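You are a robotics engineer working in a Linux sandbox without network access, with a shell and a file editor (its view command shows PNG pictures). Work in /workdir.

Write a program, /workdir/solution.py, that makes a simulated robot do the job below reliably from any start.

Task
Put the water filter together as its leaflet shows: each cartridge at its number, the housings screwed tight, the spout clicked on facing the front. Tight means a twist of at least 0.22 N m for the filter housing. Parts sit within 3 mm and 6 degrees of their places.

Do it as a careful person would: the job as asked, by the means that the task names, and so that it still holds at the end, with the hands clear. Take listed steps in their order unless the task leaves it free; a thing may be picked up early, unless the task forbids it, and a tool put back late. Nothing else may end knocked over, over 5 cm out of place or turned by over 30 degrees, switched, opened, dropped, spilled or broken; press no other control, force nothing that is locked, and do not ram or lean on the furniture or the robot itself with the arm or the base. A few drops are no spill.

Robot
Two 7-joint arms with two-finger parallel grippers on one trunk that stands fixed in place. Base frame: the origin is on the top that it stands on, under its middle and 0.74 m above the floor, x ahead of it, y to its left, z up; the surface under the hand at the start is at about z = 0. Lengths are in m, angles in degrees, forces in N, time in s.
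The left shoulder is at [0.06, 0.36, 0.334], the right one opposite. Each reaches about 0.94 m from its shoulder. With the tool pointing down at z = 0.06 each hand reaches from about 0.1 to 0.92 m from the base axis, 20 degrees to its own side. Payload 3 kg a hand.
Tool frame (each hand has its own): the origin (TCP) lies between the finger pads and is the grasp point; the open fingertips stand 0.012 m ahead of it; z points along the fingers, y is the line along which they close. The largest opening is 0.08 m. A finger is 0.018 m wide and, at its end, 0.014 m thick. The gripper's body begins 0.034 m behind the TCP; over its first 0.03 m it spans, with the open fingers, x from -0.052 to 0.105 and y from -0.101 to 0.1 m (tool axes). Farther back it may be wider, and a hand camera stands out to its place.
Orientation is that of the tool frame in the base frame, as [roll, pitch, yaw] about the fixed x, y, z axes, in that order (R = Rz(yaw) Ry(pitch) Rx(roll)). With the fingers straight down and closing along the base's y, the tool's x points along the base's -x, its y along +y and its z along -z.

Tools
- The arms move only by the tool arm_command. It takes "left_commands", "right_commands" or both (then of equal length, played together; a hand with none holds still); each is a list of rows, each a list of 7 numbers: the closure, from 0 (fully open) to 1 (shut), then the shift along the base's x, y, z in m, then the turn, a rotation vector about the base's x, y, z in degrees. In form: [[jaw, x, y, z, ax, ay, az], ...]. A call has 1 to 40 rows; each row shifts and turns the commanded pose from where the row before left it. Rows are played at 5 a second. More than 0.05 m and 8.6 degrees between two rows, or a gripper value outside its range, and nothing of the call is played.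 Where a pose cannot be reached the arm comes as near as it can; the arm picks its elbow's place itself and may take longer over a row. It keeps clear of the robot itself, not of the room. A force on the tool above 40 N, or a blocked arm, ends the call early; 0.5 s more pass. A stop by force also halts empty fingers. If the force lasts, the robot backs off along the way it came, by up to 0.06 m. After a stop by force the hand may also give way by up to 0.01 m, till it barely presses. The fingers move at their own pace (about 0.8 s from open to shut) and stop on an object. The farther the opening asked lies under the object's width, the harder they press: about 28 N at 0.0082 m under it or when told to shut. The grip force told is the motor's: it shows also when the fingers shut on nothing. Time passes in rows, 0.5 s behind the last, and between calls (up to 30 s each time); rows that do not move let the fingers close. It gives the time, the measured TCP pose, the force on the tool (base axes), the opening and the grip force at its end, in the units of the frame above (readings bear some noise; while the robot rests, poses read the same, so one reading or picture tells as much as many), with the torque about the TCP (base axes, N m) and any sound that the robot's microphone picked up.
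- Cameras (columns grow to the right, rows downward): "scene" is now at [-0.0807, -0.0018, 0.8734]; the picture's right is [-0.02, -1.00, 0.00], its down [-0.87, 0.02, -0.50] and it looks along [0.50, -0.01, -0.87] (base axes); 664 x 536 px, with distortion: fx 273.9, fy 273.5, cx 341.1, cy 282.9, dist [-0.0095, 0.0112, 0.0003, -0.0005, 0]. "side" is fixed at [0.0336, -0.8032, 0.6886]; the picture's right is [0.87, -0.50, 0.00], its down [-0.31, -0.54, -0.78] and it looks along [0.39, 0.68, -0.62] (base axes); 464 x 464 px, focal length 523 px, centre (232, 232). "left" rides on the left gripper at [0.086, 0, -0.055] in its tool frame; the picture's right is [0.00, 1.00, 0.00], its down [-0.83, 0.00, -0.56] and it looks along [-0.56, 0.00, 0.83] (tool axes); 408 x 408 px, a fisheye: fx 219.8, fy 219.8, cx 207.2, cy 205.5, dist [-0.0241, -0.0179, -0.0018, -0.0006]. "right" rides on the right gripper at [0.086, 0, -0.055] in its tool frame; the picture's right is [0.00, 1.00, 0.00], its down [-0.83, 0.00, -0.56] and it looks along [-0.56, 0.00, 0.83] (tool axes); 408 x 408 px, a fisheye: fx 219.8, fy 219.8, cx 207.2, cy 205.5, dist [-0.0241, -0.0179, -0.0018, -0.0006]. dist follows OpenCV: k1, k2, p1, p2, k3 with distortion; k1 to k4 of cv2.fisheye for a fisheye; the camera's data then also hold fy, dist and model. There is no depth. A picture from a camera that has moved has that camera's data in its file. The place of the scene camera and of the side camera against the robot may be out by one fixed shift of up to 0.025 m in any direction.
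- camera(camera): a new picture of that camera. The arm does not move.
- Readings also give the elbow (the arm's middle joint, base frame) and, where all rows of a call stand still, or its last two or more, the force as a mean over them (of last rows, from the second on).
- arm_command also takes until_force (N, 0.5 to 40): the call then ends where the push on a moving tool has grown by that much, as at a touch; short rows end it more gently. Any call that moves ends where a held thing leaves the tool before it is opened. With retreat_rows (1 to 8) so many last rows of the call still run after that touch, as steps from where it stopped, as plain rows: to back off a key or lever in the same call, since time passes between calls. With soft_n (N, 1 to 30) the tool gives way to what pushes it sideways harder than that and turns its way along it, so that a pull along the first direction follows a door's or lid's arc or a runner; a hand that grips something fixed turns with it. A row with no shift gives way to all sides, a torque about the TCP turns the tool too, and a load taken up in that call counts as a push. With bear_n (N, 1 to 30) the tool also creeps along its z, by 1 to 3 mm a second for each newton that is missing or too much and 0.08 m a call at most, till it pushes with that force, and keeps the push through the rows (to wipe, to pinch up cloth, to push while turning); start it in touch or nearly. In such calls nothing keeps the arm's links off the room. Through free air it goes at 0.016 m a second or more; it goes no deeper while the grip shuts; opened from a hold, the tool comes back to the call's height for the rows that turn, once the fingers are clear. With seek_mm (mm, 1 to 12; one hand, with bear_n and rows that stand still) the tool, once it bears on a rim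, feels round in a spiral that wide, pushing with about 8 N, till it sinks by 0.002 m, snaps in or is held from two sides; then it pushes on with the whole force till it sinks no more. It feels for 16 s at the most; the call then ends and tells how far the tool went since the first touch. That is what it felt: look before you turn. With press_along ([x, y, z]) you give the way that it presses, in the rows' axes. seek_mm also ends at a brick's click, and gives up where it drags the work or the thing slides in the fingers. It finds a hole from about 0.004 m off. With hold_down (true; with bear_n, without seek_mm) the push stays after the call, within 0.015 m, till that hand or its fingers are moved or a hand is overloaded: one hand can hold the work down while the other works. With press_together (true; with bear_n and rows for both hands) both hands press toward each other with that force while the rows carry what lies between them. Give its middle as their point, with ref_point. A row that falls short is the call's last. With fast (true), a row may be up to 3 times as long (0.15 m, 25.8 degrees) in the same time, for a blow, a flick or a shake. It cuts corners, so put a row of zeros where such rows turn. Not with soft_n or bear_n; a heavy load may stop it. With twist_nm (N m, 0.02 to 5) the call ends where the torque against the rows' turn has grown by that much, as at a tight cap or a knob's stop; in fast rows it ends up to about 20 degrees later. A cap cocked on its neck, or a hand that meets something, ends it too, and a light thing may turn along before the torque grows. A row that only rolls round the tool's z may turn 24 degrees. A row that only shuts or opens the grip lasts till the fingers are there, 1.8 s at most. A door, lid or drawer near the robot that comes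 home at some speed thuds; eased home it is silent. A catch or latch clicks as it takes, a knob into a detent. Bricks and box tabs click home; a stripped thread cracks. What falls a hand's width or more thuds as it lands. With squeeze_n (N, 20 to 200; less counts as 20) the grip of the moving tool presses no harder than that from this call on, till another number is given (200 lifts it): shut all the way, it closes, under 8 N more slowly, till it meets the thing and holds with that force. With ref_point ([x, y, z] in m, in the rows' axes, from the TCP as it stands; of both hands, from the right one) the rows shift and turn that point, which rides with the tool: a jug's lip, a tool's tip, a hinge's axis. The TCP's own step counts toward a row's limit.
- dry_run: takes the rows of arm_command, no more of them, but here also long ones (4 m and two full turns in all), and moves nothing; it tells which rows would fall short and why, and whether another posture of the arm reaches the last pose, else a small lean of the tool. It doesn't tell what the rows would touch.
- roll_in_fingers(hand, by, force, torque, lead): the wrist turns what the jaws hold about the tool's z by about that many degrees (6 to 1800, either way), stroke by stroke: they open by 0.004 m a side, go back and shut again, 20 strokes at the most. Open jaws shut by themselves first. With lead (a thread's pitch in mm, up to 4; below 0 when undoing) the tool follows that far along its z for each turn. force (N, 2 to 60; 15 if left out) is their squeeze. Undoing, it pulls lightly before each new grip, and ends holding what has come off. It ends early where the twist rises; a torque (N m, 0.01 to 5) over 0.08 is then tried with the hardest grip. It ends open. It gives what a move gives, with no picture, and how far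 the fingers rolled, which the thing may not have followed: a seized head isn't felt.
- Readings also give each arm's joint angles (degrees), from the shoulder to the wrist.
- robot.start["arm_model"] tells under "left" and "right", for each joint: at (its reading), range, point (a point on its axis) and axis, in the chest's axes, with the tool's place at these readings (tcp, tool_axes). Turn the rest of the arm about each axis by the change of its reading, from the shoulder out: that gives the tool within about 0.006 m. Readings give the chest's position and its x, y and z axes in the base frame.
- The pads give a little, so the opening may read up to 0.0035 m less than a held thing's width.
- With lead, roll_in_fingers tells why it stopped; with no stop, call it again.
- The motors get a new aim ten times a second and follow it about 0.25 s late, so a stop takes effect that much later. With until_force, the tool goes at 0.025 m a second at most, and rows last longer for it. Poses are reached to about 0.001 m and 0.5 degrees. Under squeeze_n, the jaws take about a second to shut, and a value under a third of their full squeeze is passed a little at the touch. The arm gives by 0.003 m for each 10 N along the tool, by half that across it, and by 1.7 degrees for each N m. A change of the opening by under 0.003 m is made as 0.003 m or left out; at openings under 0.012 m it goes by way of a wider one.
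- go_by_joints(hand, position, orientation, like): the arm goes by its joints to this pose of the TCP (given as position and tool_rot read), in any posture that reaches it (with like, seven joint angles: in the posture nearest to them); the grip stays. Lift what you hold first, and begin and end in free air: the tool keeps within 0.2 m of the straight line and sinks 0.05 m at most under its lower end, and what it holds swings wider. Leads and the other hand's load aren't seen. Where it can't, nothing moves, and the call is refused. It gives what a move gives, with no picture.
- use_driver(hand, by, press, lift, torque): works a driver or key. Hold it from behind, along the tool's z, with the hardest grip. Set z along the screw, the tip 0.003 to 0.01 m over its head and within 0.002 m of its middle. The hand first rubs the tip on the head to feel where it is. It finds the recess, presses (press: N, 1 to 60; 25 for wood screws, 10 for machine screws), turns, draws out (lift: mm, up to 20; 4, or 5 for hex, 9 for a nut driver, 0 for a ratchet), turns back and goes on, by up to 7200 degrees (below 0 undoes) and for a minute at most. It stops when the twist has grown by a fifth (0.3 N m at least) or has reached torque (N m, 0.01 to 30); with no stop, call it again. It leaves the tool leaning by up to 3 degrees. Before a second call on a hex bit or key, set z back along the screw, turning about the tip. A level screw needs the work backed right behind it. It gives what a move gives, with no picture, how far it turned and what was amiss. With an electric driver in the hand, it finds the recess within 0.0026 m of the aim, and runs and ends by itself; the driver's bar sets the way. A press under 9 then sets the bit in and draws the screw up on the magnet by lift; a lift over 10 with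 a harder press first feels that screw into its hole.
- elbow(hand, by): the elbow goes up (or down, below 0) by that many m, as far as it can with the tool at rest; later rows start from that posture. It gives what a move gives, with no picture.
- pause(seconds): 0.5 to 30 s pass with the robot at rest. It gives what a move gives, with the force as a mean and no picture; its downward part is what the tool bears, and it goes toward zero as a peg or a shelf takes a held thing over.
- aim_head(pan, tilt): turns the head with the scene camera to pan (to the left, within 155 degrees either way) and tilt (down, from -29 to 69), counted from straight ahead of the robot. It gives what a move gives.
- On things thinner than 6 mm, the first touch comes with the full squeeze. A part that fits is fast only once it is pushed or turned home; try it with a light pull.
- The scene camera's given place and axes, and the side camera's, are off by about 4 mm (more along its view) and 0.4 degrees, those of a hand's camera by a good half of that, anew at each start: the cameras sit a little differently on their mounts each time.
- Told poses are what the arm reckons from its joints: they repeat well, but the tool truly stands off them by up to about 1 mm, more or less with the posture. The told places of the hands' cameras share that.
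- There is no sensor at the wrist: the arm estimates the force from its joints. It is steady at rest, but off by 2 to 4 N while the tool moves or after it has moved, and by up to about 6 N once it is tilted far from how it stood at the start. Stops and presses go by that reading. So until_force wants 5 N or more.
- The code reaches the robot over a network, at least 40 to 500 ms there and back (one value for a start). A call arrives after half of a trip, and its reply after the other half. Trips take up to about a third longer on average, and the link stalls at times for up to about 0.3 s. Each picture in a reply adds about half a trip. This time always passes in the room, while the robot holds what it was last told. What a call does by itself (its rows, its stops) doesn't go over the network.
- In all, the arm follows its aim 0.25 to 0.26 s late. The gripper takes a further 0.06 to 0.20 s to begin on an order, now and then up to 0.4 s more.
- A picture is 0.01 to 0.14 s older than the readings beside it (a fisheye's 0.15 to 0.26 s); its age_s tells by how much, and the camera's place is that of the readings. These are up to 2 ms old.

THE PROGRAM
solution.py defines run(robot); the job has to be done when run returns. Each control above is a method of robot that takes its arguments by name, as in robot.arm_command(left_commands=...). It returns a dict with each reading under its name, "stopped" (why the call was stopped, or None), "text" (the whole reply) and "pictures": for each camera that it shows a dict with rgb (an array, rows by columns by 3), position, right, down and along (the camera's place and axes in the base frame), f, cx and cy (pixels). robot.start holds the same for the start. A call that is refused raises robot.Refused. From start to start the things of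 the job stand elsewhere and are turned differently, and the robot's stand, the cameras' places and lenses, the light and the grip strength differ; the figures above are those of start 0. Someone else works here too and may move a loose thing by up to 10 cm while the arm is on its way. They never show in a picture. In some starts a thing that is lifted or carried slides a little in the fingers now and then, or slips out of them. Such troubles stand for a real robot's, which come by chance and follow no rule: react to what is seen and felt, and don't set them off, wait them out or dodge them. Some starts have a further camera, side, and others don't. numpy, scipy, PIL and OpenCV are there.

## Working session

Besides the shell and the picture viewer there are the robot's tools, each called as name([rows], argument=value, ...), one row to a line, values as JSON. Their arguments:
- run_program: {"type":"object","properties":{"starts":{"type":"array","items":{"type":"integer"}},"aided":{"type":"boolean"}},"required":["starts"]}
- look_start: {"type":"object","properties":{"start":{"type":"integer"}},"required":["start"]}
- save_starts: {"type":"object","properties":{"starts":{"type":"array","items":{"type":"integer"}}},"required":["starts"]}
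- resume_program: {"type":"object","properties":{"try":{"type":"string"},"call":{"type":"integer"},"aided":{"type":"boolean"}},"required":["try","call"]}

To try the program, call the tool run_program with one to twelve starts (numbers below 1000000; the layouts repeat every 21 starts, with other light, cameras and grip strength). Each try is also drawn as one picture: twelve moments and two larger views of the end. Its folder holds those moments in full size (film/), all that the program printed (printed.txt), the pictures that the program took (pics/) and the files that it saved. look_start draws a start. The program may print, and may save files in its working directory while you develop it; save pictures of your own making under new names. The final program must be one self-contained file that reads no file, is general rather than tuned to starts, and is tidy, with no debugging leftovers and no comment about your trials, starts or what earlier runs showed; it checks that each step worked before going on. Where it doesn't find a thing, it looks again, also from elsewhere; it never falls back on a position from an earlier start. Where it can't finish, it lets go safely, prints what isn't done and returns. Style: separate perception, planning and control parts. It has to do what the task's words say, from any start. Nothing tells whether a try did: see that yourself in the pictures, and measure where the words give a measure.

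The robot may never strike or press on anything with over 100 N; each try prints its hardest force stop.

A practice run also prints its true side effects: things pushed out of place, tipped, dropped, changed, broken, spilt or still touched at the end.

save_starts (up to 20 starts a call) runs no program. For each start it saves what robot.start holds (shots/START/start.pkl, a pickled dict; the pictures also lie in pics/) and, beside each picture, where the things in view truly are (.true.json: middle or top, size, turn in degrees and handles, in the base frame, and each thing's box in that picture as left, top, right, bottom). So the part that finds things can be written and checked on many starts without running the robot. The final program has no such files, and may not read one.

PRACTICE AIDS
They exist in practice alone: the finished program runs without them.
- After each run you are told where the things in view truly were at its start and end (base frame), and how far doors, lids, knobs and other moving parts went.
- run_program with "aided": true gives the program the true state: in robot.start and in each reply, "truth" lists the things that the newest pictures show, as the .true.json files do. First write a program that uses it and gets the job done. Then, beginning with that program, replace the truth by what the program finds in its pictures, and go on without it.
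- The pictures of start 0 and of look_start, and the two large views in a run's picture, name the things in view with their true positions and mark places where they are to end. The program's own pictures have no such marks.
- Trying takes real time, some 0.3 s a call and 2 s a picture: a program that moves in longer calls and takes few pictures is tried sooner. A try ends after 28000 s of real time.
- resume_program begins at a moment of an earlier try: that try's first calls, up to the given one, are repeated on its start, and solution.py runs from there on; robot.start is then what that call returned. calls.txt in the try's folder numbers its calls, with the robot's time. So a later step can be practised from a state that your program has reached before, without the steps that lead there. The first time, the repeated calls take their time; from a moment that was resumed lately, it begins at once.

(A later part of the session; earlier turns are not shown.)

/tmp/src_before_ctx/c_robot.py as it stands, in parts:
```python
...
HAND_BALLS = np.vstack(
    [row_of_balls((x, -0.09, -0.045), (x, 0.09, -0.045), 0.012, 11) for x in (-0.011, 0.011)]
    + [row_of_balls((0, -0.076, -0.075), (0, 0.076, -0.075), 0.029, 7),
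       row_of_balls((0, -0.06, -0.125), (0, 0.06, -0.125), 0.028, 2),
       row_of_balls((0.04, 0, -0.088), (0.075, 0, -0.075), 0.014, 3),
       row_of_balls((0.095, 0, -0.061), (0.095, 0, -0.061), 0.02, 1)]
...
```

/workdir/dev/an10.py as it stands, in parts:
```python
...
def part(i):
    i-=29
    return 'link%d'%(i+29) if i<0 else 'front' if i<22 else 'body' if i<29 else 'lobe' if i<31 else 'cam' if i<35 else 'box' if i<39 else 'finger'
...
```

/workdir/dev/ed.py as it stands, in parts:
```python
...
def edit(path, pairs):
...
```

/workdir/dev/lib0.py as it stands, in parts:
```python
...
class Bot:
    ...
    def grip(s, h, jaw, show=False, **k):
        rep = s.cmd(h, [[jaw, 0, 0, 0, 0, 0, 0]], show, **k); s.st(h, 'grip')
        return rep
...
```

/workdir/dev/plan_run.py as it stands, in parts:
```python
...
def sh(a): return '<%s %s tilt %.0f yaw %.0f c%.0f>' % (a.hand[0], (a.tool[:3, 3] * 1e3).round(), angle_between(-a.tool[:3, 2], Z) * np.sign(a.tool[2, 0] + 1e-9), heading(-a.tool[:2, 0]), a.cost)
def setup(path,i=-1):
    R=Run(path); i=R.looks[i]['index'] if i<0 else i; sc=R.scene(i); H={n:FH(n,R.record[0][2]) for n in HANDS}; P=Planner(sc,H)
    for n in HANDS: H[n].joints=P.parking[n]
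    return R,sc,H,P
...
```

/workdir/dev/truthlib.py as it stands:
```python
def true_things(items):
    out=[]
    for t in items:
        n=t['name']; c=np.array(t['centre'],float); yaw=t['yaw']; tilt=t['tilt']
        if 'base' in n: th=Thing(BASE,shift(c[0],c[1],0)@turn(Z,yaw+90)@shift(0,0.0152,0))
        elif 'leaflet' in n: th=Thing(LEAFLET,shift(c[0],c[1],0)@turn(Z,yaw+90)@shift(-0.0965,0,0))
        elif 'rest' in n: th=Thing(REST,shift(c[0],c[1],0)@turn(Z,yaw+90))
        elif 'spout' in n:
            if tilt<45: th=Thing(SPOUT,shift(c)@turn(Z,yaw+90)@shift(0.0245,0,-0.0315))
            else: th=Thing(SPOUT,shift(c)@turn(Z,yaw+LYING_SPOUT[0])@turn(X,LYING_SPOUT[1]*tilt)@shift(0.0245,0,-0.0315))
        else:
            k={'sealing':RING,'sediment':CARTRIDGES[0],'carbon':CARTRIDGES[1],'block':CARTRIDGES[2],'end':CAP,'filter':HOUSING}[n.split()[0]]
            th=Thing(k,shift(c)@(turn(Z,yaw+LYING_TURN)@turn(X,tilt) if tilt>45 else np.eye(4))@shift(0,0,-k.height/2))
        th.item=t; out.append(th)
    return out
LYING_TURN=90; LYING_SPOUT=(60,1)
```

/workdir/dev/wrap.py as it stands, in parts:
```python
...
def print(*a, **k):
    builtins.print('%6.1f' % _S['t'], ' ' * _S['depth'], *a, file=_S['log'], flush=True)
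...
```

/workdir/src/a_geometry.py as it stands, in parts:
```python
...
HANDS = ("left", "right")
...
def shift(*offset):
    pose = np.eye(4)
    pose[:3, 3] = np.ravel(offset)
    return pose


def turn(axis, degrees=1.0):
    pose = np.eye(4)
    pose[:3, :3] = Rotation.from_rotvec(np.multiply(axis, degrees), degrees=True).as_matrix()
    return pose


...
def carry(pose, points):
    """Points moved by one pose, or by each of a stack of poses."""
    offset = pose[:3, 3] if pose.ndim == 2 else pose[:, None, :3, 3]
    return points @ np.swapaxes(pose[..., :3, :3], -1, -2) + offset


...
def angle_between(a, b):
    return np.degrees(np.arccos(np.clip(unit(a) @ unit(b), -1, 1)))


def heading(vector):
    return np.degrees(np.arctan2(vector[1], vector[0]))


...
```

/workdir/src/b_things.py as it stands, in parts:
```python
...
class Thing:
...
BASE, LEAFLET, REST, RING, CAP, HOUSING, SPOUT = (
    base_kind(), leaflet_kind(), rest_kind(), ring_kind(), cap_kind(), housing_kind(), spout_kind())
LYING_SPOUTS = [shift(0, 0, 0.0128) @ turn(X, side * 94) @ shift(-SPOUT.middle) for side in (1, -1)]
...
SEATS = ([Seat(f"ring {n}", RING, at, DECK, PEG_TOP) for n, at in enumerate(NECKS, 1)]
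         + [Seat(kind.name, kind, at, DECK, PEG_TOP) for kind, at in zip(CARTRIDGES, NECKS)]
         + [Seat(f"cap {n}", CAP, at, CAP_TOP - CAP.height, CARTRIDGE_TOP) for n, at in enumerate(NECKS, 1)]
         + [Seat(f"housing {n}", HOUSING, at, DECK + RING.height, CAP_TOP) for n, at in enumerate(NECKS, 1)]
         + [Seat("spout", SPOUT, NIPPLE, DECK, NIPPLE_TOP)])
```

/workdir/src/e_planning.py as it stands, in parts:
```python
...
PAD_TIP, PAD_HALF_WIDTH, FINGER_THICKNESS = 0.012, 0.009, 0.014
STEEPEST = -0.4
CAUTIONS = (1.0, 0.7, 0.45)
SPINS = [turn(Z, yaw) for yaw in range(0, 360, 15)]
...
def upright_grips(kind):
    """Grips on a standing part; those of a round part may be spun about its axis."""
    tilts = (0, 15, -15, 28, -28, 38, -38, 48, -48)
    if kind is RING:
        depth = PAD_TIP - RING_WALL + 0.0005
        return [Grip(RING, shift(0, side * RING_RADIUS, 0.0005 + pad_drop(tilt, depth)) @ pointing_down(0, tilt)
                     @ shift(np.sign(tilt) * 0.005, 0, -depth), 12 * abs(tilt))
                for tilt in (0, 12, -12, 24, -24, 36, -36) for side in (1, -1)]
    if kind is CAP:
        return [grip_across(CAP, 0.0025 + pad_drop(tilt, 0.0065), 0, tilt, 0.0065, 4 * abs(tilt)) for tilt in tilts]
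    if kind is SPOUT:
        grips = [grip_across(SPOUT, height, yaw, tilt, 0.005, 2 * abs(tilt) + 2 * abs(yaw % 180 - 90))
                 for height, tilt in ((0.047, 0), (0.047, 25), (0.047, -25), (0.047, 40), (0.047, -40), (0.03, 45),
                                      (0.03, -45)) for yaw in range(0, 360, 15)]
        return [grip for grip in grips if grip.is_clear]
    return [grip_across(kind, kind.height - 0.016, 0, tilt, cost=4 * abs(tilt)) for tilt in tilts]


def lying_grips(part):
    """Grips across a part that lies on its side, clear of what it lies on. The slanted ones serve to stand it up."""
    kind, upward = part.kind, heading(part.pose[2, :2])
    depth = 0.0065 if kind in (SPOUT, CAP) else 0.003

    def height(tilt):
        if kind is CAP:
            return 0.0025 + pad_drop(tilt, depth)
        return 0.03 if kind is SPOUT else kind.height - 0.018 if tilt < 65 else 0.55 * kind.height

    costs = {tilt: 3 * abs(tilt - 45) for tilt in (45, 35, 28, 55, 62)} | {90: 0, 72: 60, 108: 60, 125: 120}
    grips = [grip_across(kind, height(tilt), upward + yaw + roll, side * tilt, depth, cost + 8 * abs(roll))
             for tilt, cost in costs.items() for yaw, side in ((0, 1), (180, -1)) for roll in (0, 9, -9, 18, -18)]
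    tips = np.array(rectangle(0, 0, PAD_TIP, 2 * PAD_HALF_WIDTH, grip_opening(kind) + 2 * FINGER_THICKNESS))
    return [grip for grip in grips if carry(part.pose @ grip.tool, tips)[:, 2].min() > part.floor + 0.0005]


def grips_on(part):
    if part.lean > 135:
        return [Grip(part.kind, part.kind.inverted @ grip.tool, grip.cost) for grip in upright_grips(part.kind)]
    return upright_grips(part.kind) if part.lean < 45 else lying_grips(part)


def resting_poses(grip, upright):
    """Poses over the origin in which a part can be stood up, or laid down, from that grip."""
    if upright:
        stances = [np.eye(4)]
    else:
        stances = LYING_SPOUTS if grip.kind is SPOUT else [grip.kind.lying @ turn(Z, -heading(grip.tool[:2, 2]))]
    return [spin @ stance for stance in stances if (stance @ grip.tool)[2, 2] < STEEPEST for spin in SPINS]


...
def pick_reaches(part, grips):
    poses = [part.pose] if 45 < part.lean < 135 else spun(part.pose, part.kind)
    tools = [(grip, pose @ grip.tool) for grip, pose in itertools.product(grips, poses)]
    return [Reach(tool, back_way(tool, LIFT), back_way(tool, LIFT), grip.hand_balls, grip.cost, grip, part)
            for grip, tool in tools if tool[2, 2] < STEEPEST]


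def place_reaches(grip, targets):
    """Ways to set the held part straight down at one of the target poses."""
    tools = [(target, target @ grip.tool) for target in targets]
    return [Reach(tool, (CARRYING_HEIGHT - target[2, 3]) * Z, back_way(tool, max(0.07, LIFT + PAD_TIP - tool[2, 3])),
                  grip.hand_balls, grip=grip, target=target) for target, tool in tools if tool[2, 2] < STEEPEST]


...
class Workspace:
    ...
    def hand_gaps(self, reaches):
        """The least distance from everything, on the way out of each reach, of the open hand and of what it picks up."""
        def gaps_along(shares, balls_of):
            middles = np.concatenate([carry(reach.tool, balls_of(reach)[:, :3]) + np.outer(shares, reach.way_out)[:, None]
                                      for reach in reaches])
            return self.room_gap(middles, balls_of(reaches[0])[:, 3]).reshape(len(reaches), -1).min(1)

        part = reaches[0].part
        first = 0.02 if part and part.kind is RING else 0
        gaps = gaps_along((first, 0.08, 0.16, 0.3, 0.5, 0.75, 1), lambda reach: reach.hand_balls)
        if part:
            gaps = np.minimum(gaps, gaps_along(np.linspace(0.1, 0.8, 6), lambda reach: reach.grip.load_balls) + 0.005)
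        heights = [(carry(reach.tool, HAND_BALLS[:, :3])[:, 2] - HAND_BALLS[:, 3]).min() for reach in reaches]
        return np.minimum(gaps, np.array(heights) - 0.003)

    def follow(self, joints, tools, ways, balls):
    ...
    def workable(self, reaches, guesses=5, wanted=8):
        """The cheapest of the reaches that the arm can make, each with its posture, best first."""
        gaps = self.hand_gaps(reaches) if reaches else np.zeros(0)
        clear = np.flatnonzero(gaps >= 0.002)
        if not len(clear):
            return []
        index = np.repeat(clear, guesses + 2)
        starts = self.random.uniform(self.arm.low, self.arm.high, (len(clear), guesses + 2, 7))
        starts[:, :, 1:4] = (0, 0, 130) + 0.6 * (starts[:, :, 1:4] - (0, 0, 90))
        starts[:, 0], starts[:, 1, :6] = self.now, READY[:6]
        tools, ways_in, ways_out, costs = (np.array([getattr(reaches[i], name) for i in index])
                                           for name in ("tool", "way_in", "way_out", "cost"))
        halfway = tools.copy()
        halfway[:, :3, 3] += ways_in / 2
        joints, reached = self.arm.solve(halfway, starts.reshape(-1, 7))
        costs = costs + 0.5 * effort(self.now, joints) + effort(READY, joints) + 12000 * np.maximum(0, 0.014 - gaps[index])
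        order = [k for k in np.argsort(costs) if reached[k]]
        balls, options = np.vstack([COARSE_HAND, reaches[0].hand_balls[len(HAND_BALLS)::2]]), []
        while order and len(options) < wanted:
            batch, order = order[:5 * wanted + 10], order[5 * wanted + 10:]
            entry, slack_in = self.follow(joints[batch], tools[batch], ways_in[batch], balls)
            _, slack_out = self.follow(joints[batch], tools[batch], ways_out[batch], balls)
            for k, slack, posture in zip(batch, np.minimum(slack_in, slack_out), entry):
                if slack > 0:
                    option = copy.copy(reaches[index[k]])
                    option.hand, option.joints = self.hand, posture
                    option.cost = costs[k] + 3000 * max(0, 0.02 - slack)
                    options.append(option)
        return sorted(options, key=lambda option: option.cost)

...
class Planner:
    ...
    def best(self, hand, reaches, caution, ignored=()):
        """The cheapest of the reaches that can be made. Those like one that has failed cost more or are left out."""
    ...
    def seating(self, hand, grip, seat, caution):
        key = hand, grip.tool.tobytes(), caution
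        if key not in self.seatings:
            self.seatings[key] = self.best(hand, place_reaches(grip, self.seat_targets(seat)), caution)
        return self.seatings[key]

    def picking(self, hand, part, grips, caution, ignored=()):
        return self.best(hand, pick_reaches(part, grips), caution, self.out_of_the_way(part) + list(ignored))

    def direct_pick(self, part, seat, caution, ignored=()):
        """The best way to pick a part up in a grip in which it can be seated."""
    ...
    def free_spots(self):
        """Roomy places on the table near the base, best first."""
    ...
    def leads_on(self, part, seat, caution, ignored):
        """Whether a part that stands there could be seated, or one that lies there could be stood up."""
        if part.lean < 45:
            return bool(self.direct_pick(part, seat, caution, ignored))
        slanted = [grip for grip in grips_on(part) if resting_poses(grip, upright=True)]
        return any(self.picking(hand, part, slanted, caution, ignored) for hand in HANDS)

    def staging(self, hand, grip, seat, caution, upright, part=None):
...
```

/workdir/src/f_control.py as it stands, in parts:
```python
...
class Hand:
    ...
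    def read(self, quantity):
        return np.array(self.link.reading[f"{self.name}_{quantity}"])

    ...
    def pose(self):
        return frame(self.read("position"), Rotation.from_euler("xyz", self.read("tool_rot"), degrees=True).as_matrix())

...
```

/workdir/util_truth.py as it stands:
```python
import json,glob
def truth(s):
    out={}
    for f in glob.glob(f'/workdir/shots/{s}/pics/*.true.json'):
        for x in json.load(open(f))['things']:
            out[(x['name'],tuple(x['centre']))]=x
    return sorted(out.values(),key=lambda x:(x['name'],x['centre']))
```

```bash
cd /workdir && cat dev/q6.py dev/plan_run.py dev/wrap.py dev/rec.py dev/events.sh dev/brief.sh dev/calls.sh dev/ed.py; ls dev runs
```

```text
import sys; a=sys.argv[1:]; sys.argv=sys.argv[:1]
exec(open('/workdir/dev/plan_run.py').read())
for run in a:
    R,sc,H,P=setup('runs/'+run); sc.filled=SEATS[:-1]; sc.loose=[t for t in sc.loose if t.kind is SPOUT]
    s=sc.loose[0]; print(run,s.pose[:3,3],s.floor,len(grips_on(s)))
    reaches=pick_reaches(s,grips_on(s)); g=P.workspace('right',1.0,[s]).hand_gaps(reaches); print(np.sort(g)[::-1][:8])
    play(sc,H,P)
# the planner on a scene that a run has recorded:  plan_run.py run [look index | -1] [seat count]
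exec(open('/workdir/dev/rec.py').read())
class FH:
    def __init__(s,n,start): s.arm=Arm(n,start); s.load=None; s.gap=0.05; s.name=n
def sh(a): return '<%s %s tilt %.0f yaw %.0f c%.0f>' % (a.hand[0], (a.tool[:3, 3] * 1e3).round(), angle_between(-a.tool[:3, 2], Z) * np.sign(a.tool[2, 0] + 1e-9), heading(-a.tool[:2, 0]), a.cost)
def setup(path,i=-1):
    R=Run(path); i=R.looks[i]['index'] if i<0 else i; sc=R.scene(i); H={n:FH(n,R.record[0][2]) for n in HANDS}; P=Planner(sc,H)
    for n in HANDS: H[n].joints=P.parking[n]
    return R,sc,H,P
def play(sc,H,P,count=13):
    for seat in [s for s in SEATS if s not in sc.filled][:count]:
        t0=time.time(); line=[]
        try:
            for k in range(5):
                r=P.next_pick(seat); h=H[r.hand]
                for n in HANDS:
                    if n!=r.hand: H[n].joints=P.parking[n]
                n1=len(P.route(r.hand,r.joints)); h.joints=r.joints; sc.loose.remove(r.part); h.load=Thing(r.part.kind,inverse(r.grip.tool))
                p,seated=P.next_place(r.hand,seat); n2=len(P.route(r.hand,p.joints)); h.joints=p.joints; h.load=None
                line.append('%s%s %s%d -> %s%d'%(r.part.kind.name,' LYING' if r.part.lean>45 else '',sh(r),n1,sh(p),n2))
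                if seated: break
                sc.loose.append(Thing(r.part.kind,p.target)); line[-1]+=" STAGED" if p.target[2,2]>0.5 else " RELAID"
        except Setback as e: line.append('FAIL %s'%e); [setattr(h,'load',None) for h in H.values()]
        sc.filled.append(seat)
        print('  ',seat.name,'%.1fs'%(time.time()-t0),'\n        '.join(line),flush=True)
if __name__=='__main__' and len(sys.argv)>1:
    R,sc,H,P=setup(sys.argv[1],int(sys.argv[2]) if len(sys.argv)>2 else -1); play(sc,H,P,int(sys.argv[3]) if len(sys.argv)>3 else 13)


# ---------------------------------------------------------------- development wrapper
import pickle, time, builtins, traceback, sys
np.set_printoptions(precision=1, suppress=True, linewidth=200)
_S = dict(t=0.0, truth={}, depth=0, log=None, record=[])
def print(*a, **k):
    builtins.print('%6.1f' % _S['t'], ' ' * _S['depth'], *a, file=_S['log'], flush=True)
_NAMES = {'ring': 'sealing', 'cartridge 1': 'sediment', 'cartridge 2': 'carbon', 'cartridge 3': 'block', 'cap': 'end cap', 'housing': 'housing', 'spout': 'spout', 'base': 'base', 'rest': 'rest', 'leaflet': 'leaflet'}
def _centre(t):
    if t.kind is SPOUT: return carry(t.pose, np.array([-0.0245, 0, 0.0315]))
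    if t.kind is BASE: return carry(t.pose, np.array([0, -0.0152, 0.03]))
    return t.middle
def _vs(t):
    c = [x for x in _S['truth'] if _NAMES[t.kind.name] in x['name']]
    s = '%s at %s lean %.1f' % (t.kind.name, _centre(t) * 1e3, t.lean) + ('' if t.kind.symmetric else ' yaw %.1f' % heading(t.pose[:2, 0]))
    if not c: return s
    x = min(c, key=lambda x: length(np.array(x['centre']) - _centre(t)))
    return s + ' | err %s true tilt %s' % ((_centre(t) - x['centre']) * 1e3, x['tilt']) + ('' if t.kind.symmetric else ' yaw %s' % ((x['yaw'] + 270) % 360 - 180))
class _Recorder:
    def __init__(s, robot):
        s._r = robot; s.Refused = robot.Refused; s.start = {k: v for k, v in robot.start.items() if k != 'truth'}
        _S['truth'] = robot.start.get('truth') or []; _S['record'].append(('start', None, robot.start))
    def __getattr__(s, name):
        def call(**k):
            try: rep = getattr(s._r, name)(**k)
            except s.Refused as e:
                _S['record'].append((name, k, str(e))); print('!! refused', name, e); raise
            _S['record'].append((name, k, rep)); _S['t'] = rep.get('time_s', _S['t'])
            if rep.get('truth'): _S['truth'] = rep['truth']
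            h = k.get('hand') or k.get('camera') or ('left' if 'left_commands' in k else 'right')
            ex = {a: v for a, v in rep.items() if not a.startswith(('stop', 'left_', 'right_', 'chest', 'head', 'left j', 'right j')) and a not in ('text', 'truth', 'pictures', 'time_s', 'arm_model') and v is not None}
            if name == 'dry_run':
                if 'every row is in reach' not in rep['text']: print('!! dry', rep['text'][:300])
            elif name == 'camera': print('. #%d cam' % (len(_S['record']) - 1), h[0])
            else:
                rows = k.get(h + '_commands'); opts = {a: v for a, v in k.items() if a not in ('hand', 'position', 'like', 'orientation', h + '_commands')}
                d = '' if rows is None else '%d x %s' % (len(rows), np.sum(rows, 0)[1:] * [1e3, 1e3, 1e3, 1, 1, 1])
                print('. #%d' % (len(_S['record']) - 1), name[:3], h[0], d, opts or '', '->', np.array(rep[h + '_position']) * 1e3, np.array(rep[h + '_tool_rot']), 'F', np.array(rep[h + '_ft_force']), 'Mz', rep[h + '_moment'][2], 'gap %.1f' % (rep[h + '_finger_gap'] * 1e3), rep[h + '_grip_force'], ('STOP ' + rep['stopped'][:110]) if rep['stopped'] else '', ex or '')
            return {a: v for a, v in rep.items() if a != 'truth'}
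        return call
def _short(a):
    if isinstance(a, Seat): return a.name
    if isinstance(a, Thing): return _vs(a)
    if isinstance(a, Reach): return '<%s %s tilt %.0f yaw %.0f cost %.0f q %s>' % (a.hand, a.tool[:3, 3] * 1e3, angle_between(-a.tool[:3, 2], Z) * np.sign(a.tool[2, 0] + 1e-9), heading(-a.tool[:2, 0]), a.cost, None if a.joints is None else a.joints.round())
    if isinstance(a, tuple): return ' '.join(_short(x) for x in a)
    if isinstance(a, (str, bool, int, float, np.integer)): return str(a)
    return ''
def _trace(cls, name, after=None):
    f = getattr(cls, name)
    def g(self, *a, **k):
        t0 = time.process_time()
        if not after: print('>', name, _short(a[:1] if name in ('smooth', 'press') else a))
        _S['depth'] += 1; _S['stack'].append(name + ' ' + (a[0].name if a and isinstance(a[0], Seat) else a[0].part.kind.name if a and isinstance(a[0], Reach) and a[0].part else ''))
        try: r = f(self, *a, **k)
        finally: _S['depth'] -= 1; _S['stack'].pop()
        if after: print('=', name, after(self, a, r), '(%.1fs)' % (time.process_time() - t0))
        return r
    setattr(cls, name, g)
for _c, _ns in ((Assembly, 'complete insert lower secure smooth screw finish'), (Crew, 'survey pick_up set_down recover')):
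    for _n in _ns.split(): _trace(_c, _n)
for _n in ('next_pick', 'next_place', 'screwing'): _trace(Planner, _n, lambda s, a, r: _short(r))
_trace(Scene, 'find_parts', lambda s, a, r: '\n' + '\n'.join('          ' + _vs(t) for t in [s.base] + s.fixtures + s.loose))
_trace(Assembly, 'gauge', lambda s, a, r: '%.1f' % (r * 1e3))
_trace(Scene, 'calibrate', lambda s, a, r: str(a[0].error * [1e3, 1e3, 1e3, 10, 10, 10]))
_trace(Scene, 'track', lambda s, a, r: _vs(a[0]))
_trace(Scene, 'track_base', lambda s, a, r: _vs(s.base))
_trace(Scene, 'inspect', lambda s, a, r: 'None' if r is None else 'off %s ' % ((r.middle - r.kind.middle) * 1e3) + _vs(Thing(r.kind, s.place_of(a[0]) @ r.pose)))
_trace(Crew, 'check_load', lambda s, a, r: 'in tool %s %s ' % (s.hand.load.middle * 1e3, np.degrees(s.hand.load.pose[:2, 2])) + _vs(s.hand.carried))
_S['looks'] = []; _S['stack'] = []
_look = Crew.look
def _look2(s, ignored=()):
    v = _look(s, ignored); pack = lambda ts: [(t.kind.name, t.pose.copy()) for t in ts]
    _S['looks'].append(dict(index=len(_S['record']) - 1, hand=s.hand.name, tool=s.hand.pose, body=np.vstack([h.body() for h in s.hands.values()] + [POST_BALLS, *map(load_balls, ignored)]),
        error=s.cameras[s.hand.name].error.copy(), base=pack([s.scene.base] if s.scene.base else []), fixtures=pack(s.scene.fixtures), loose=pack(s.scene.loose), held=pack(s.held()),
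        filled=[SEATS.index(x) for x in s.scene.filled], stack=list(_S['stack']), survey=s.surveys, readings={k: v for k, v in s.link.reading.items() if k.startswith(HANDS)}))
    return v
Crew.look = _look2
_run = run
def run(robot):
    _S['log'] = _S['log'] or open('log.txt', 'w')
    try: _run(_Recorder(robot))
    except BaseException: print(traceback.format_exc())
    finally:
        if _S['log'] is not sys.stdout: pickle.dump((_S['record'], _S['looks']), open('record.pkl', 'wb'))
exec(open('/workdir/dev/offline.py').read())
KINDS={k.name:k for k in [BASE,LEAFLET,REST,RING,CAP,HOUSING,SPOUT]+CARTRIDGES}
NAMES={'ring':'sealing','cartridge 1':'sediment','cartridge 2':'carbon','cartridge 3':'block','cap':'end cap','housing':'housing','spout':'spout','base':'base','rest':'rest','leaflet':'leaflet'}
def centre(t):
    if t.kind is SPOUT: return carry(t.pose,np.array([-0.0245,0,0.0315]))
    if t.kind is BASE: return carry(t.pose,np.array([0,-0.0152,0.03]))
    if t.kind is LEAFLET: return carry(t.pose,np.array([0.0965,0,0.133]))
    return t.middle
class Run:
        s.path=path; s.record,s.looks=pickle.load(open(path+'/record.pkl','rb'))
        s.cams={h:Camera(s.record[0][2]['pictures'][h]) for h in HANDS}
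        for l in s.looks: s.cams[l['hand']].error=l['error']
        s.by={l['index']:l for l in s.looks}
    def un(s,ts): return [Thing(KINDS[n],p.copy()) for n,p in ts]
    def scene(s,i):
        l=s.by[i]; sc=Scene(); b=s.un(l['base']); sc.base=b[0] if b else None
        sc.fixtures=s.un(l['fixtures']); sc.loose=s.un(l['loose']); sc.filled=[SEATS[k] for k in l['filled']]; return sc
    def held(s,i): return s.un(s.by[i]['held'])
    def raw(s,i): return s.record[i][2]['pictures'][s.by[i]['hand']]
    def view(s,i):
        l=s.by[i]; v=View(s.raw(i),s.cams[l['hand']],l['body'],s.scene(i).things()+s.held(i)); v.index=i; return v
    def truth(s,i): return s.record[i][2].get('truth') or []
    def tagged(s,word,survey=None): return [l['index'] for l in s.looks if l['stack'] and word in l['stack'][-1] and survey in (None,l['survey'])]
    def err(s,t,idx):
        c=[x for i in np.atleast_1d(idx) for x in s.truth(i) if NAMES[t.kind.name] in x['name']]
        if not c: return np.full(3,np.nan),None
        x=min(c,key=lambda x:length(np.array(x['centre'])-centre(t))); return (centre(t)-x['centre'])*1e3,x
def sheet(ims,cols=3,name='v/a.png'):
    h=max(i.shape[0] for i in ims); w=max(i.shape[1] for i in ims); rows=-(-len(ims)//cols); out=np.zeros((rows*h,cols*w,3),np.uint8)
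    for k,i in enumerate(ims): out[k//cols*h:k//cols*h+i.shape[0],k%cols*w:k%cols*w+i.shape[1]]=i
    cv2.imwrite('/workdir/'+name,out[...,::-1])
def label(im,text): im=np.ascontiguousarray(im); cv2.putText(im,text,(3,14),0,0.45,(0,255,255),1,cv2.LINE_AA); return im
#!/bin/bash
# setbacks and outcomes only
for r in "$@"; do echo "== $r"; grep -E "^ *[0-9.]+ +((ring|cartridge|cap|housing) [123]|spout|Stopped|Not done|Clearing up|The water)[:  ]|Traceback|Error|heard.*(thud|crack)" $r/log.txt | grep -v "^ *[0-9.]* *[>=]" | sed -E "s/ +/ /g; s/stopped( in row [0-9]+)? \((left|right) hand\): //; s/; the commanded.*//; s/^( [0-9.]+) \. (#[0-9]+).*(thud|crack).*/\1 \2 \3/" | cut -c1-${W:-150}; done
#!/bin/bash
# the log without the single calls, but with stops
grep -vE '^ *[0-9.]+ +\. #' "$1/log.txt" | sed -E 's/ q \[[^]]*\]//; s/ +/ /g' | grep -vE "> (pick_up|insert|secure|lower)|track_base" | cut -c1-${2:-170}
#!/bin/bash
# calls.sh run t0 t1 [width]
awk -v a=$2 -v b=$3 '$1>=a && $1<=b' $1/log.txt | grep -vE "cam [lr]" | sed -E "s/ +/ /g; s/STOP stopped in row/STOP/; s/\(right hand\): |\(left hand\): //; s/ q \[[^]]*\]//; s/the force on the tool changed by as much as was asked.*/force/; s/; the commanded pose.*//; s/\[ /[/g; s/ \]/]/g; s/'//g; s/(-?0\. )+0\.\]/0]/; s/true tilt/tt/" | cut -c1-${4:-190}
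import re
def edit(path, pairs):
    s = open(path).read()
    for old, new in pairs:
        if isinstance(old, tuple):
            a = s.index(old[0]); b = s.index(old[1], a) if old[1] else len(s); s = s[:a] + new + s[b:]
        else:
            assert s.count(old) == 1, (path, s.count(old), old); s = s.replace(old, new)
    open(path, 'w').write(s)
dev:
an10.py
an10b.py
brief.sh
calls.sh
e1.py
e10.py
e11.py
e12.py
e13.py
e14.py
e15.py
e2.py
e3.py
e4.py
e5.py
e6.py
e7.py
e8.py
e9.py
ed.py
eval_hand.py
eval_survey.py
events.sh
kin.py
lib0.py
moves.py
offline.py
only_survey.py
p1.py
p2.py
plan_run.py
plan_test.py
q1.py
q2.py
q3.py
q4.py
q5.py
q6.py
rec.py
replay.py
sub.py
t1.py
truthlib.py
vis.py
wrap.py
x1.py
x2.py

runs:
003_start2
004_start0
005_start0
006_start0
007_start0
008_start0
009_start0
010_start0
011_start0
012_start0
013_start11
013_start3
014_start0
014_start11
014_start14
014_start9
015_start10
015_start14
015_start18
015_start6
016_start0
017_start0
018_start0
018_start21
019_start0
019_start42
020_start22
020_start23
020_start24
020_start27
021_start0
022_start1
022_start11
022_start12
022_start13
022_start15
022_start2
022_start3
022_start4
022_start5
022_start7
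022_start9
023_start0
023_start1
023_start5
024_start0
024_start1
024_start5
026_start1
026_start2
026_start3
026_start4
026_start5
026_start6
027_start5
028_start5
029_start5
030_start5
031_start1
032_start1
033_start5
034_start5
035_start5
036_start5
```

```bash
cd /workdir && cat dev/offline.py && export OPENBLAS_NUM_THREADS=1 && timeout 500 python dev/q6.py 026_start2 026_start6 026_start1 2>&1 | cut -c1-220
```

```text
import pickle,sys,time,glob,os
sys.path.insert(0,'/workdir'); sys.path.insert(0,'/workdir/dev')
from util_truth import truth
for f in sorted(glob.glob('/workdir/src/[a-z]_*.py')): exec(compile(open(f).read(),f,'exec'))
exec(open('/workdir/dev/truthlib.py').read())
np.set_printoptions(precision=3,suppress=True,linewidth=170)
def all_balls(start,reading,hand):
    out=[]
    for h in HANDS:
        arm=Arm(h,start); m,r=arm.placed_balls(reading[h+'_joint angles'],np.zeros((0,4)))
        out.append(np.c_[m[0],r])
        T=frame(reading[h+'_position'],Rotation.from_euler('xyz',reading[h+'_tool_rot'],degrees=True).as_matrix())
        b=np.vstack([HAND_BALLS,finger_balls(reading[h+'_finger_gap'])]); out.append(np.c_[carry(T,b[:,:3]),b[:,3]])
        out.append(STAND_BALLS+(*arm.shoulder[:2],0,0))
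    return np.vstack(out+[POST_BALLS])
def load_run(path):
    D=pickle.load(open(path+'/shots.pkl','rb')); things=true_things(D['truth']); cams={}
    for s in D['shots']:
        cam=cams.setdefault(s['hand'],Camera(s['picture']))
        s['view']=View(s['picture'],cam,all_balls(D['start'],s['reading'],s['hand']),[t for t in things if t.kind in (BASE,LEAFLET)] if s['tag']!='survey' else [])
    return D['shots'],things,cams
def draw(view,things,others=(),scale=3,box=None,raw=None):
    im=(np.clip(view.rgb*100,0,255)).astype(np.uint8) if raw is None else raw.copy(); im[~view.open]//=2
    im=cv2.resize(im,None,fx=scale,fy=scale,interpolation=cv2.INTER_CUBIC)
    for t in things:
        p=visible_edges(t,view,[o for o in others if o is not t and o.kind is not t.kind or length(o.middle-t.middle)>0.02])[0]
        if len(p):
            for q in (view.project(p)+0.5)*scale-0.5: cv2.circle(im,(int(round(q[0]*4)),int(round(q[1]*4))),4,(255,255,0),-1,cv2.LINE_AA,2)
    if box is not None:
        c=(view.project(box[0])*scale).astype(int); h=box[1]*scale; im=np.pad(im,((h,h),(h,h),(0,0))); c=np.clip(c,0,408*scale); im=im[c[1]:c[1]+2*h,c[0]:c[0]+2*h]
    return np.ascontiguousarray(im)
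import vis
def residuals(thing,views,others,reach=2.5):
    """per edge-sample residual in mm (outward positive) using groups"""
    out=[]
    for v in views:
        points,tangents,outward,tones=visible_edges(thing,v,others)
        if not len(points): continue
        pixels=v.project(points); sl=np.stack([v.project(points+1e-5*a)-pixels for a in np.eye(3)],-1)/1e-5
        n=unit(np.einsum("npx,nx->np",sl,tangents))[:,::-1]*(1,-1); pulls=np.einsum("np,npx->nx",n,sl); sg=np.sign(np.sum(pulls*outward,1,keepdims=True)); n=n*sg; pulls=pulls*sg
        o,c=edge_offsets(v,pixels,n,tones,reach)
        out.append(np.c_[o/np.sum(pulls*outward,1)*1e3,c,o])
    return np.vstack(out) if out else np.zeros((0,3))
def with_edges(kind,edges):
    k=copy.copy(kind); k.edges=edges; return k
026_start2 [ 0.437 -0.069  0.015] -0.0007133151102729478 26
[ 0.008  0.008  0.006  0.006 -0.005 -0.005 -0.005 -0.005]
   spout 12.1s spout LYING <r [437. -39.  19.] tilt 10 yaw 88 c274>1 -> <r [ 320. -279.   19.] tilt 10 yaw -60 c228>1 RELAID
        spout LYING <r [ 321. -282.   18.] tilt 32 yaw -60 c148>1 -> <r [ 322. -281.   18.] tilt 32 yaw -30 c68>1 RELAID
        spout LYING <r [ 322. -281.   18.] tilt 39 yaw -30 c94>1 -> <r [ 323. -281.   18.] tilt 39 yaw -15 c59>1 RELAID
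        spout LYING <r [ 323. -281.   18.] tilt 39 yaw -15 c88>1 -> <r [ 323. -281.   18.] tilt 39 yaw -15 c61>1 RELAID
        spout LYING <r [ 323. -281.   18.] tilt 39 yaw -15 c88>1 -> <r [ 323. -281.   18.] tilt 39 yaw -15 c61>1 RELAID
026_start6 [ 0.494 -0.07   0.015] -0.0007135254157522933 26
[ 0.003  0.003 -0.003 -0.003 -0.009 -0.009 -0.01  -0.01 ]
   spout 18.9s spout LYING <l [488. -40.  19.] tilt -10 yaw -81 c327>1 -> <l [ 319. -280.   19.] tilt -10 yaw -135 c107>1 RELAID
        spout LYING <r [ 321. -279.   18.] tilt 32 yaw 45 c118>1 -> <r [161.  79.  18.] tilt 32 yaw -45 c245>2 RELAID
        spout LYING <l [161.  79.  19.] tilt 22 yaw -45 c202>1 -> <l [ 480. -219.   19.] tilt 22 yaw 60 c198>2 RELAID
        spout LYING <r [ 479. -221.   19.] tilt 4 yaw 60 c76>1 -> <r [ 479. -221.   19.] tilt 4 yaw 60 c56>1 RELAID
        spout LYING <r [ 479. -221.   19.] tilt 4 yaw 60 c59>1 -> <r [ 479. -221.   19.] tilt 4 yaw 45 c58>1 RELAID
026_start1 [0.459 0.076 0.015] -0.000713499213114201 26
[0.03  0.026 0.02  0.019 0.016 0.016 0.015 0.009]
   spout 3.6s spout LYING <l [435.  57.  19.] tilt 4 yaw -142 c157>1 -> <l [501. -99.  19.] tilt 4 yaw -135 c108>1 RELAID
        spout LYING <r [ 498. -102.   17.] tilt 49 yaw -135 c629>1 -> <r [319. -37.  73.] tilt -45 yaw 90 c236>2
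```

```bash
cd /workdir && export OPENBLAS_NUM_THREADS=1 && cat > dev/q7.py <<'E'
import sys; a=sys.argv[1:]; sys.argv=sys.argv[:1]
exec(open('/workdir/dev/plan_run.py').read())
R,sc,H,P=setup('runs/026_start2'); sc.filled=SEATS[:-1]; sc.loose=[]; seat=SEATS[-1]
print(sc.base.pose[:3,3], P.free_spots())
for side in (0,1):
  s=Thing(SPOUT,shift(0.32,-0.28,0)@turn(Z,0)@LYING_SPOUTS[side])
  for g in grips_on(s):
    T=s.pose@g.tool
    rp=resting_poses(g,True)
    low=lambda T:(carry(T,HAND_BALLS[:,:3])[:,2]-HAND_BALLS[:,3]).min()
    st=P.best('right',place_reaches(g,[shift(0.32,-0.28,0)@p for p in rp]),1.0) if rp else None
    se=[bool(P.seating(h,g,seat,0.7)) for h in HANDS]
    print(side,'lying tilt %.0f'%(angle_between(-T[:3,2],Z)*np.sign(T[2,0])),'stand tilt %.0f'%(angle_between(-g.tool[:3,2],Z)*np.sign(g.tool[2,0])),'cost',g.cost,'low lying %.3f standing %.3f'%(low(T),low(g.tool)),'clear',g.is_clear,'stand',st and sh(st),'seat',se)
for g in upright_grips(SPOUT):
    se=[bool(P.seating(h,g,seat,0.7)) for h in HANDS]
    if any(se): print('upright',(g.tool[:3,3]*1e3).round(),'tilt %.0f yaw %.0f'%(angle_between(-g.tool[:3,2],Z)*np.sign(g.tool[2,0]),heading(-g.tool[:2,0])),se)
E
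timeout 500 python dev/q7.py 2>&1 | cut -c1-220
```

```text
[0.269 0.022 0.   ] [array([ 0.32, -0.28,  0.  ]), array([ 0.4 , -0.28,  0.  ]), array([0.46, 0.34, 0.  ]), array([0.38, 0.38, 0.  ]), array([ 0.34, -0.36,  0.  ]), array([0.42, 0.02, 0.  ])]
0 lying tilt -49 stand tilt 45 cost 0 low lying -0.035 standing 0.031 clear True stand <r [ 324. -282.   35.] tilt 45 yaw -30 c69> seat [False, False]
0 lying tilt 49 stand tilt -45 cost 0 low lying 0.009 standing -0.009 clear True stand None seat [False, False]
0 lying tilt -59 stand tilt 35 cost 30 low lying -0.054 standing 0.043 clear False stand <r [ 324. -281.   35.] tilt 35 yaw -15 c67> seat [False, False]
0 lying tilt 59 stand tilt -35 cost 30 low lying -0.004 standing 0.011 clear False stand <r [ 324. -281.   35.] tilt -35 yaw 165 c172> seat [False, False]
0 lying tilt -66 stand tilt 28 cost 51 low lying -0.066 standing 0.051 clear False stand <r [ 323. -280.   36.] tilt 28 yaw -0 c68> seat [False, False]
0 lying tilt 66 stand tilt -28 cost 51 low lying -0.013 standing 0.025 clear False stand <r [ 323. -281.   36.] tilt -28 yaw 165 c100> seat [False, False]
0 lying tilt -39 stand tilt 55 cost 30 low lying -0.014 standing 0.018 clear True stand <r [ 324. -284.   34.] tilt 55 yaw -45 c76> seat [False, False]
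0 lying tilt 39 stand tilt -55 cost 30 low lying 0.021 standing -0.029 clear True stand None seat [False, False]
0 lying tilt -32 stand tilt 62 cost 51 low lying -0.000 standing 0.009 clear True stand <r [ 323. -285.   33.] tilt 62 yaw -60 c181> seat [False, False]
0 lying tilt 32 stand tilt -62 cost 51 low lying 0.029 standing -0.042 clear True stand None seat [False, False]
0 lying tilt -4 stand tilt 90 cost 0 low lying 0.052 standing -0.024 clear True stand None seat [False, False]
0 lying tilt -10 stand tilt 90 cost 72 low lying 0.037 standing -0.024 clear True stand None seat [False, False]
0 lying tilt -10 stand tilt 90 cost 72 low lying 0.037 standing -0.024 clear True stand None seat [False, False]
0 lying tilt 4 stand tilt -90 cost 0 low lying 0.052 standing -0.085 clear True stand None seat [False, False]
0 lying tilt 10 stand tilt -90 cost 72 low lying 0.037 standing -0.085 clear True stand None seat [False, False]
0 lying tilt 10 stand tilt -90 cost 72 low lying 0.037 standing -0.085 clear True stand None seat [False, False]
0 lying tilt -22 stand tilt 72 cost 60 low lying 0.020 standing -0.003 clear True stand None seat [False, False]
0 lying tilt 22 stand tilt -72 cost 60 low lying 0.041 standing -0.059 clear True stand None seat [False, False]
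0 lying tilt 14 stand tilt 108 cost 60 low lying 0.048 standing -0.047 clear True stand None seat [False, False]
0 lying tilt 17 stand tilt 108 cost 132 low lying 0.034 standing -0.047 clear True stand None seat [False, False]
0 lying tilt 17 stand tilt 108 cost 132 low lying 0.034 standing -0.047 clear True stand None seat [False, False]
0 lying tilt -14 stand tilt -108 cost 60 low lying 0.035 standing -0.101 clear True stand None seat [False, False]
0 lying tilt -17 stand tilt -108 cost 132 low lying 0.034 standing -0.101 clear True stand None seat [False, False]
0 lying tilt -17 stand tilt -108 cost 132 low lying 0.034 standing -0.101 clear True stand None seat [False, False]
0 lying tilt 31 stand tilt 125 cost 120 low lying 0.031 standing -0.073 clear True stand None seat [False, False]
0 lying tilt -31 stand tilt -125 cost 120 low lying 0.002 standing -0.107 clear True stand None seat [False, False]
1 lying tilt -49 stand tilt 45 cost 0 low lying -0.035 standing 0.031 clear True stand <r [ 324. -282.   35.] tilt 45 yaw -30 c69> seat [False, False]
1 lying tilt 49 stand tilt -45 cost 0 low lying 0.009 standing -0.009 clear True stand None seat [False, False]
1 lying tilt -59 stand tilt 35 cost 30 low lying -0.054 standing 0.043 clear False stand <r [ 324. -281.   35.] tilt 35 yaw -15 c67> seat [True, False]
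1 lying tilt 59 stand tilt -35 cost 30 low lying -0.004 standing 0.011 clear False stand <r [ 324. -281.   35.] tilt -35 yaw 165 c170> seat [True, False]
1 lying tilt -66 stand tilt 28 cost 51 low lying -0.066 standing 0.051 clear False stand <r [ 323. -280.   36.] tilt 28 yaw -0 c68> seat [True, False]
1 lying tilt 66 stand tilt -28 cost 51 low lying -0.013 standing 0.025 clear False stand <r [ 323. -281.   36.] tilt -28 yaw 165 c101> seat [True, False]
1 lying tilt -39 stand tilt 55 cost 30 low lying -0.014 standing 0.018 clear True stand <r [ 324. -284.   34.] tilt 55 yaw -45 c76> seat [False, False]
1 lying tilt 39 stand tilt -55 cost 30 low lying 0.021 standing -0.029 clear True stand None seat [False, False]
1 lying tilt -32 stand tilt 62 cost 51 low lying -0.000 standing 0.009 clear True stand <r [ 323. -285.   33.] tilt 62 yaw -60 c181> seat [False, False]
1 lying tilt 32 stand tilt -62 cost 51 low lying 0.029 standing -0.042 clear True stand None seat [False, False]
1 lying tilt -4 stand tilt 90 cost 0 low lying 0.052 standing -0.024 clear True stand None seat [False, False]
1 lying tilt -10 stand tilt 90 cost 72 low lying 0.037 standing -0.024 clear True stand None seat [False, False]
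1 lying tilt -10 stand tilt 90 cost 72 low lying 0.037 standing -0.024 clear True stand None seat [False, False]
1 lying tilt 4 stand tilt -90 cost 0 low lying 0.052 standing -0.085 clear True stand None seat [False, False]
1 lying tilt 10 stand tilt -90 cost 72 low lying 0.037 standing -0.085 clear True stand None seat [False, False]
1 lying tilt 10 stand tilt -90 cost 72 low lying 0.037 standing -0.085 clear True stand None seat [False, False]
1 lying tilt -22 stand tilt 72 cost 60 low lying 0.020 standing -0.003 clear True stand None seat [False, False]
1 lying tilt 22 stand tilt -72 cost 60 low lying 0.041 standing -0.059 clear True stand None seat [False, False]
1 lying tilt 14 stand tilt 108 cost 60 low lying 0.048 standing -0.047 clear True stand None seat [False, False]
1 lying tilt 17 stand tilt 108 cost 132 low lying 0.034 standing -0.047 clear True stand None seat [False, False]
1 lying tilt 17 stand tilt 108 cost 132 low lying 0.034 standing -0.047 clear True stand None seat [False, False]
1 lying tilt -14 stand tilt -108 cost 60 low lying 0.035 standing -0.101 clear True stand None seat [False, False]
1 lying tilt -17 stand tilt -108 cost 132 low lying 0.034 standing -0.101 clear True stand None seat [False, False]
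1 lying tilt -17 stand tilt -108 cost 132 low lying 0.034 standing -0.101 clear True stand None seat [False, False]
1 lying tilt 31 stand tilt 125 cost 120 low lying 0.031 standing -0.073 clear True stand None seat [False, False]
1 lying tilt -31 stand tilt -125 cost 120 low lying 0.002 standing -0.107 clear True stand None seat [False, False]
upright [ 1. -1. 52.] tilt 25 yaw -45 [True, True]
upright [ 2. -1. 52.] tilt 25 yaw -30 [True, True]
upright [ 1. -1. 52.] tilt -25 yaw 135 [True, True]
upright [ 2. -1. 52.] tilt -25 yaw 150 [True, True]
upright [ 2. -2. 51.] tilt 40 yaw -45 [False, True]
upright [ 3. -2. 51.] tilt 40 yaw -30 [False, True]
upright [ 3. -1. 51.] tilt 40 yaw -15 [True, True]
upright [ 2. -2. 51.] tilt -40 yaw 135 [False, True]
upright [ 3. -2. 51.] tilt -40 yaw 150 [False, True]
upright [ 3. -1. 51.] tilt -40 yaw 165 [True, True]
upright [ 2. -3. 34.] tilt 45 yaw -60 [False, True]
upright [ 2. -3. 34.] tilt 45 yaw -45 [False, True]
upright [ 3. -1. 34.] tilt 45 yaw -15 [True, True]
upright [ 2. -3. 34.] tilt -45 yaw 120 [False, True]
upright [ 3. -3. 34.] tilt -45 yaw 135 [False, True]
upright [ 3. -1. 34.] tilt -45 yaw 165 [True, True]
```

```bash
cd /workdir && export OPENBLAS_NUM_THREADS=1 && cat > /tmp/ed1.py <<'E'
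exec(open('/workdir/dev/ed.py').read())
edit('src/e_planning.py', [
("STEEPEST = -0.4\n", "STEEPEST = -0.33\n"),
("""    depth = 0.0065 if kind in (SPOUT, CAP) else 0.003
""", """    depth = {SPOUT: 0.0075, CAP: 0.0065}.get(kind, 0.003)
"""),
("""        return 0.03 if kind is SPOUT else kind.height - 0.018 if tilt < 65 else 0.55 * kind.height

    costs = {tilt: 3 * abs(tilt - 45) for tilt in (45, 35, 28, 55, 62)} | {90: 0, 72: 60, 108: 60, 125: 120}
""", """        if kind is SPOUT:
            return 0.03 if tilt < 60 else 0.034
        return kind.height - 0.018 if tilt < 70 else 0.55 * kind.height

    costs = {tilt: 3 * abs(tilt - 45) for tilt in (45, 35, 28, 55, 66)} | {90: 0, 75: 60, 108: 60, 125: 120}
"""),
("""    return [grip for grip in grips if carry(part.pose @ grip.tool, tips)[:, 2].min() > part.floor + 0.0005]
""", """    return [grip for grip in grips
            if carry(part.pose @ grip.tool, tips)[:, 2].min() > part.floor + 0.0005 and (kind.symmetric or grip.is_clear)]
"""),
("""def resting_poses(grip, upright):""", '''def table_gap(tool):
    """How far the gripper's body stays above the table, less a reserve."""
    return (carry(tool, HAND_BALLS[:, :3])[:, 2] - HAND_BALLS[:, 3]).min() - 0.003


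def is_usable(tool):
    return tool[2, 2] < STEEPEST and table_gap(tool) > LEAST_GAP


def resting_poses(grip, upright):'''),
("if (stance @ grip.tool)[2, 2] < STEEPEST for spin", "if is_usable(stance @ grip.tool) for spin"),
("for grip, tool in tools if tool[2, 2] < STEEPEST]", "for grip, tool in tools if is_usable(tool)]"),
("for target, tool in tools if tool[2, 2] < STEEPEST]", "for target, tool in tools if is_usable(tool)]"),
("""        heights = [(carry(reach.tool, HAND_BALLS[:, :3])[:, 2] - HAND_BALLS[:, 3]).min() for reach in reaches]
        return np.minimum(gaps, np.array(heights) - 0.003)
""", """        return np.minimum(gaps, [table_gap(reach.tool) for reach in reaches])
"""),
("gaps >= 0.002)", "gaps >= LEAST_GAP)"),
("STEEPEST = -0.33\n", "STEEPEST, LEAST_GAP = -0.33, 0.002\n"),
("""        if part.lean < 45:
            return bool(self.direct_pick(part, seat, caution, ignored))
        slanted = [grip for grip in grips_on(part) if resting_poses(grip, upright=True)]
        return any(self.picking(hand, part, slanted, caution, ignored) for hand in HANDS)
""", """        slanted = [grip for grip in grips_on(part) if resting_poses(grip, upright=True)] if part.lean > 45 else []
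        return (any(self.picking(hand, part, slanted, caution, ignored) for hand in HANDS)
                or bool(self.direct_pick(part, seat, caution, ignored)))
"""),
("Whether a part that stands there could be seated, or one that lies there could be stood up.", "Whether a part that rests there could be seated, or at least stood up."),
])
E
python /tmp/ed1.py && timeout 500 python dev/q6.py 026_start2 026_start6 026_start1 022_start12 2>&1 | cut -c1-220
```

```text
026_start2 [ 0.437 -0.069  0.015] -0.0007133151102729478 26
[ 0.009  0.009  0.007  0.007  0.006  0.006 -0.005 -0.005]
   spout 8.3s spout LYING <r [437. -35.  20.] tilt 10 yaw 88 c268>1 -> <r [ 323. -282.   20.] tilt 10 yaw -60 c226>1 RELAID
        spout LYING <r [ 323. -285.   19.] tilt 28 yaw -60 c164>1 -> <r [ 325. -283.   19.] tilt 28 yaw -30 c70>1 RELAID
        spout LYING <r [ 325. -283.   19.] tilt -28 yaw 150 c262>1 -> <r [ 323. -286.   37.] tilt 66 yaw -60 c213>1 STAGED
        spout <r [ 323. -281.   51.] tilt 40 yaw -15 c337>1 -> <r [ 272. -135.   89.] tilt 40 yaw -45 c96>1
026_start6 [ 0.494 -0.07   0.015] -0.0007135254157522933 26
[ 0.004  0.004  0.004  0.004 -0.002 -0.002 -0.008 -0.008]
   spout 9.4s spout LYING <l [487. -36.  20.] tilt -10 yaw -81 c310>1 -> <l [ 483. -219.   20.] tilt -10 yaw 180 c342>3 RELAID
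        spout LYING <r [ 486. -220.   19.] tilt -28 yaw 180 c313>1 -> <r [ 478. -227.   37.] tilt 66 yaw -105 c264>2 STAGED
        spout <r [ 481. -222.   52.] tilt 25 yaw -60 c309>1 -> <r [ 321. -134.   90.] tilt 25 yaw -45 c84>1
026_start1 [0.459 0.076 0.015] -0.000713499213114201 26
[0.029 0.029 0.018 0.017 0.017 0.015 0.015 0.006]
   spout 5.7s spout LYING <l [433.  54.  20.] tilt 10 yaw -142 c164>1 -> <l [503. -98.  20.] tilt 10 yaw 15 c119>1 RELAID
        spout LYING <r [506. -98.  19.] tilt -28 yaw -165 c537>1 -> <r [ 502. -107.   37.] tilt 66 yaw -75 c265>2 STAGED
        spout <r [ 502. -103.   34.] tilt 45 yaw -60 c338>1 -> <r [320. -36.  72.] tilt 45 yaw -75 c127>1
Traceback (most recent call last):
  File "/workdir/dev/q6.py", line 5, in <module>
    s=sc.loose[0]; print(run,s.pose[:3,3],s.floor,len(grips_on(s)))
      ~~~~~~~~^^^
IndexError: list index out of range
```

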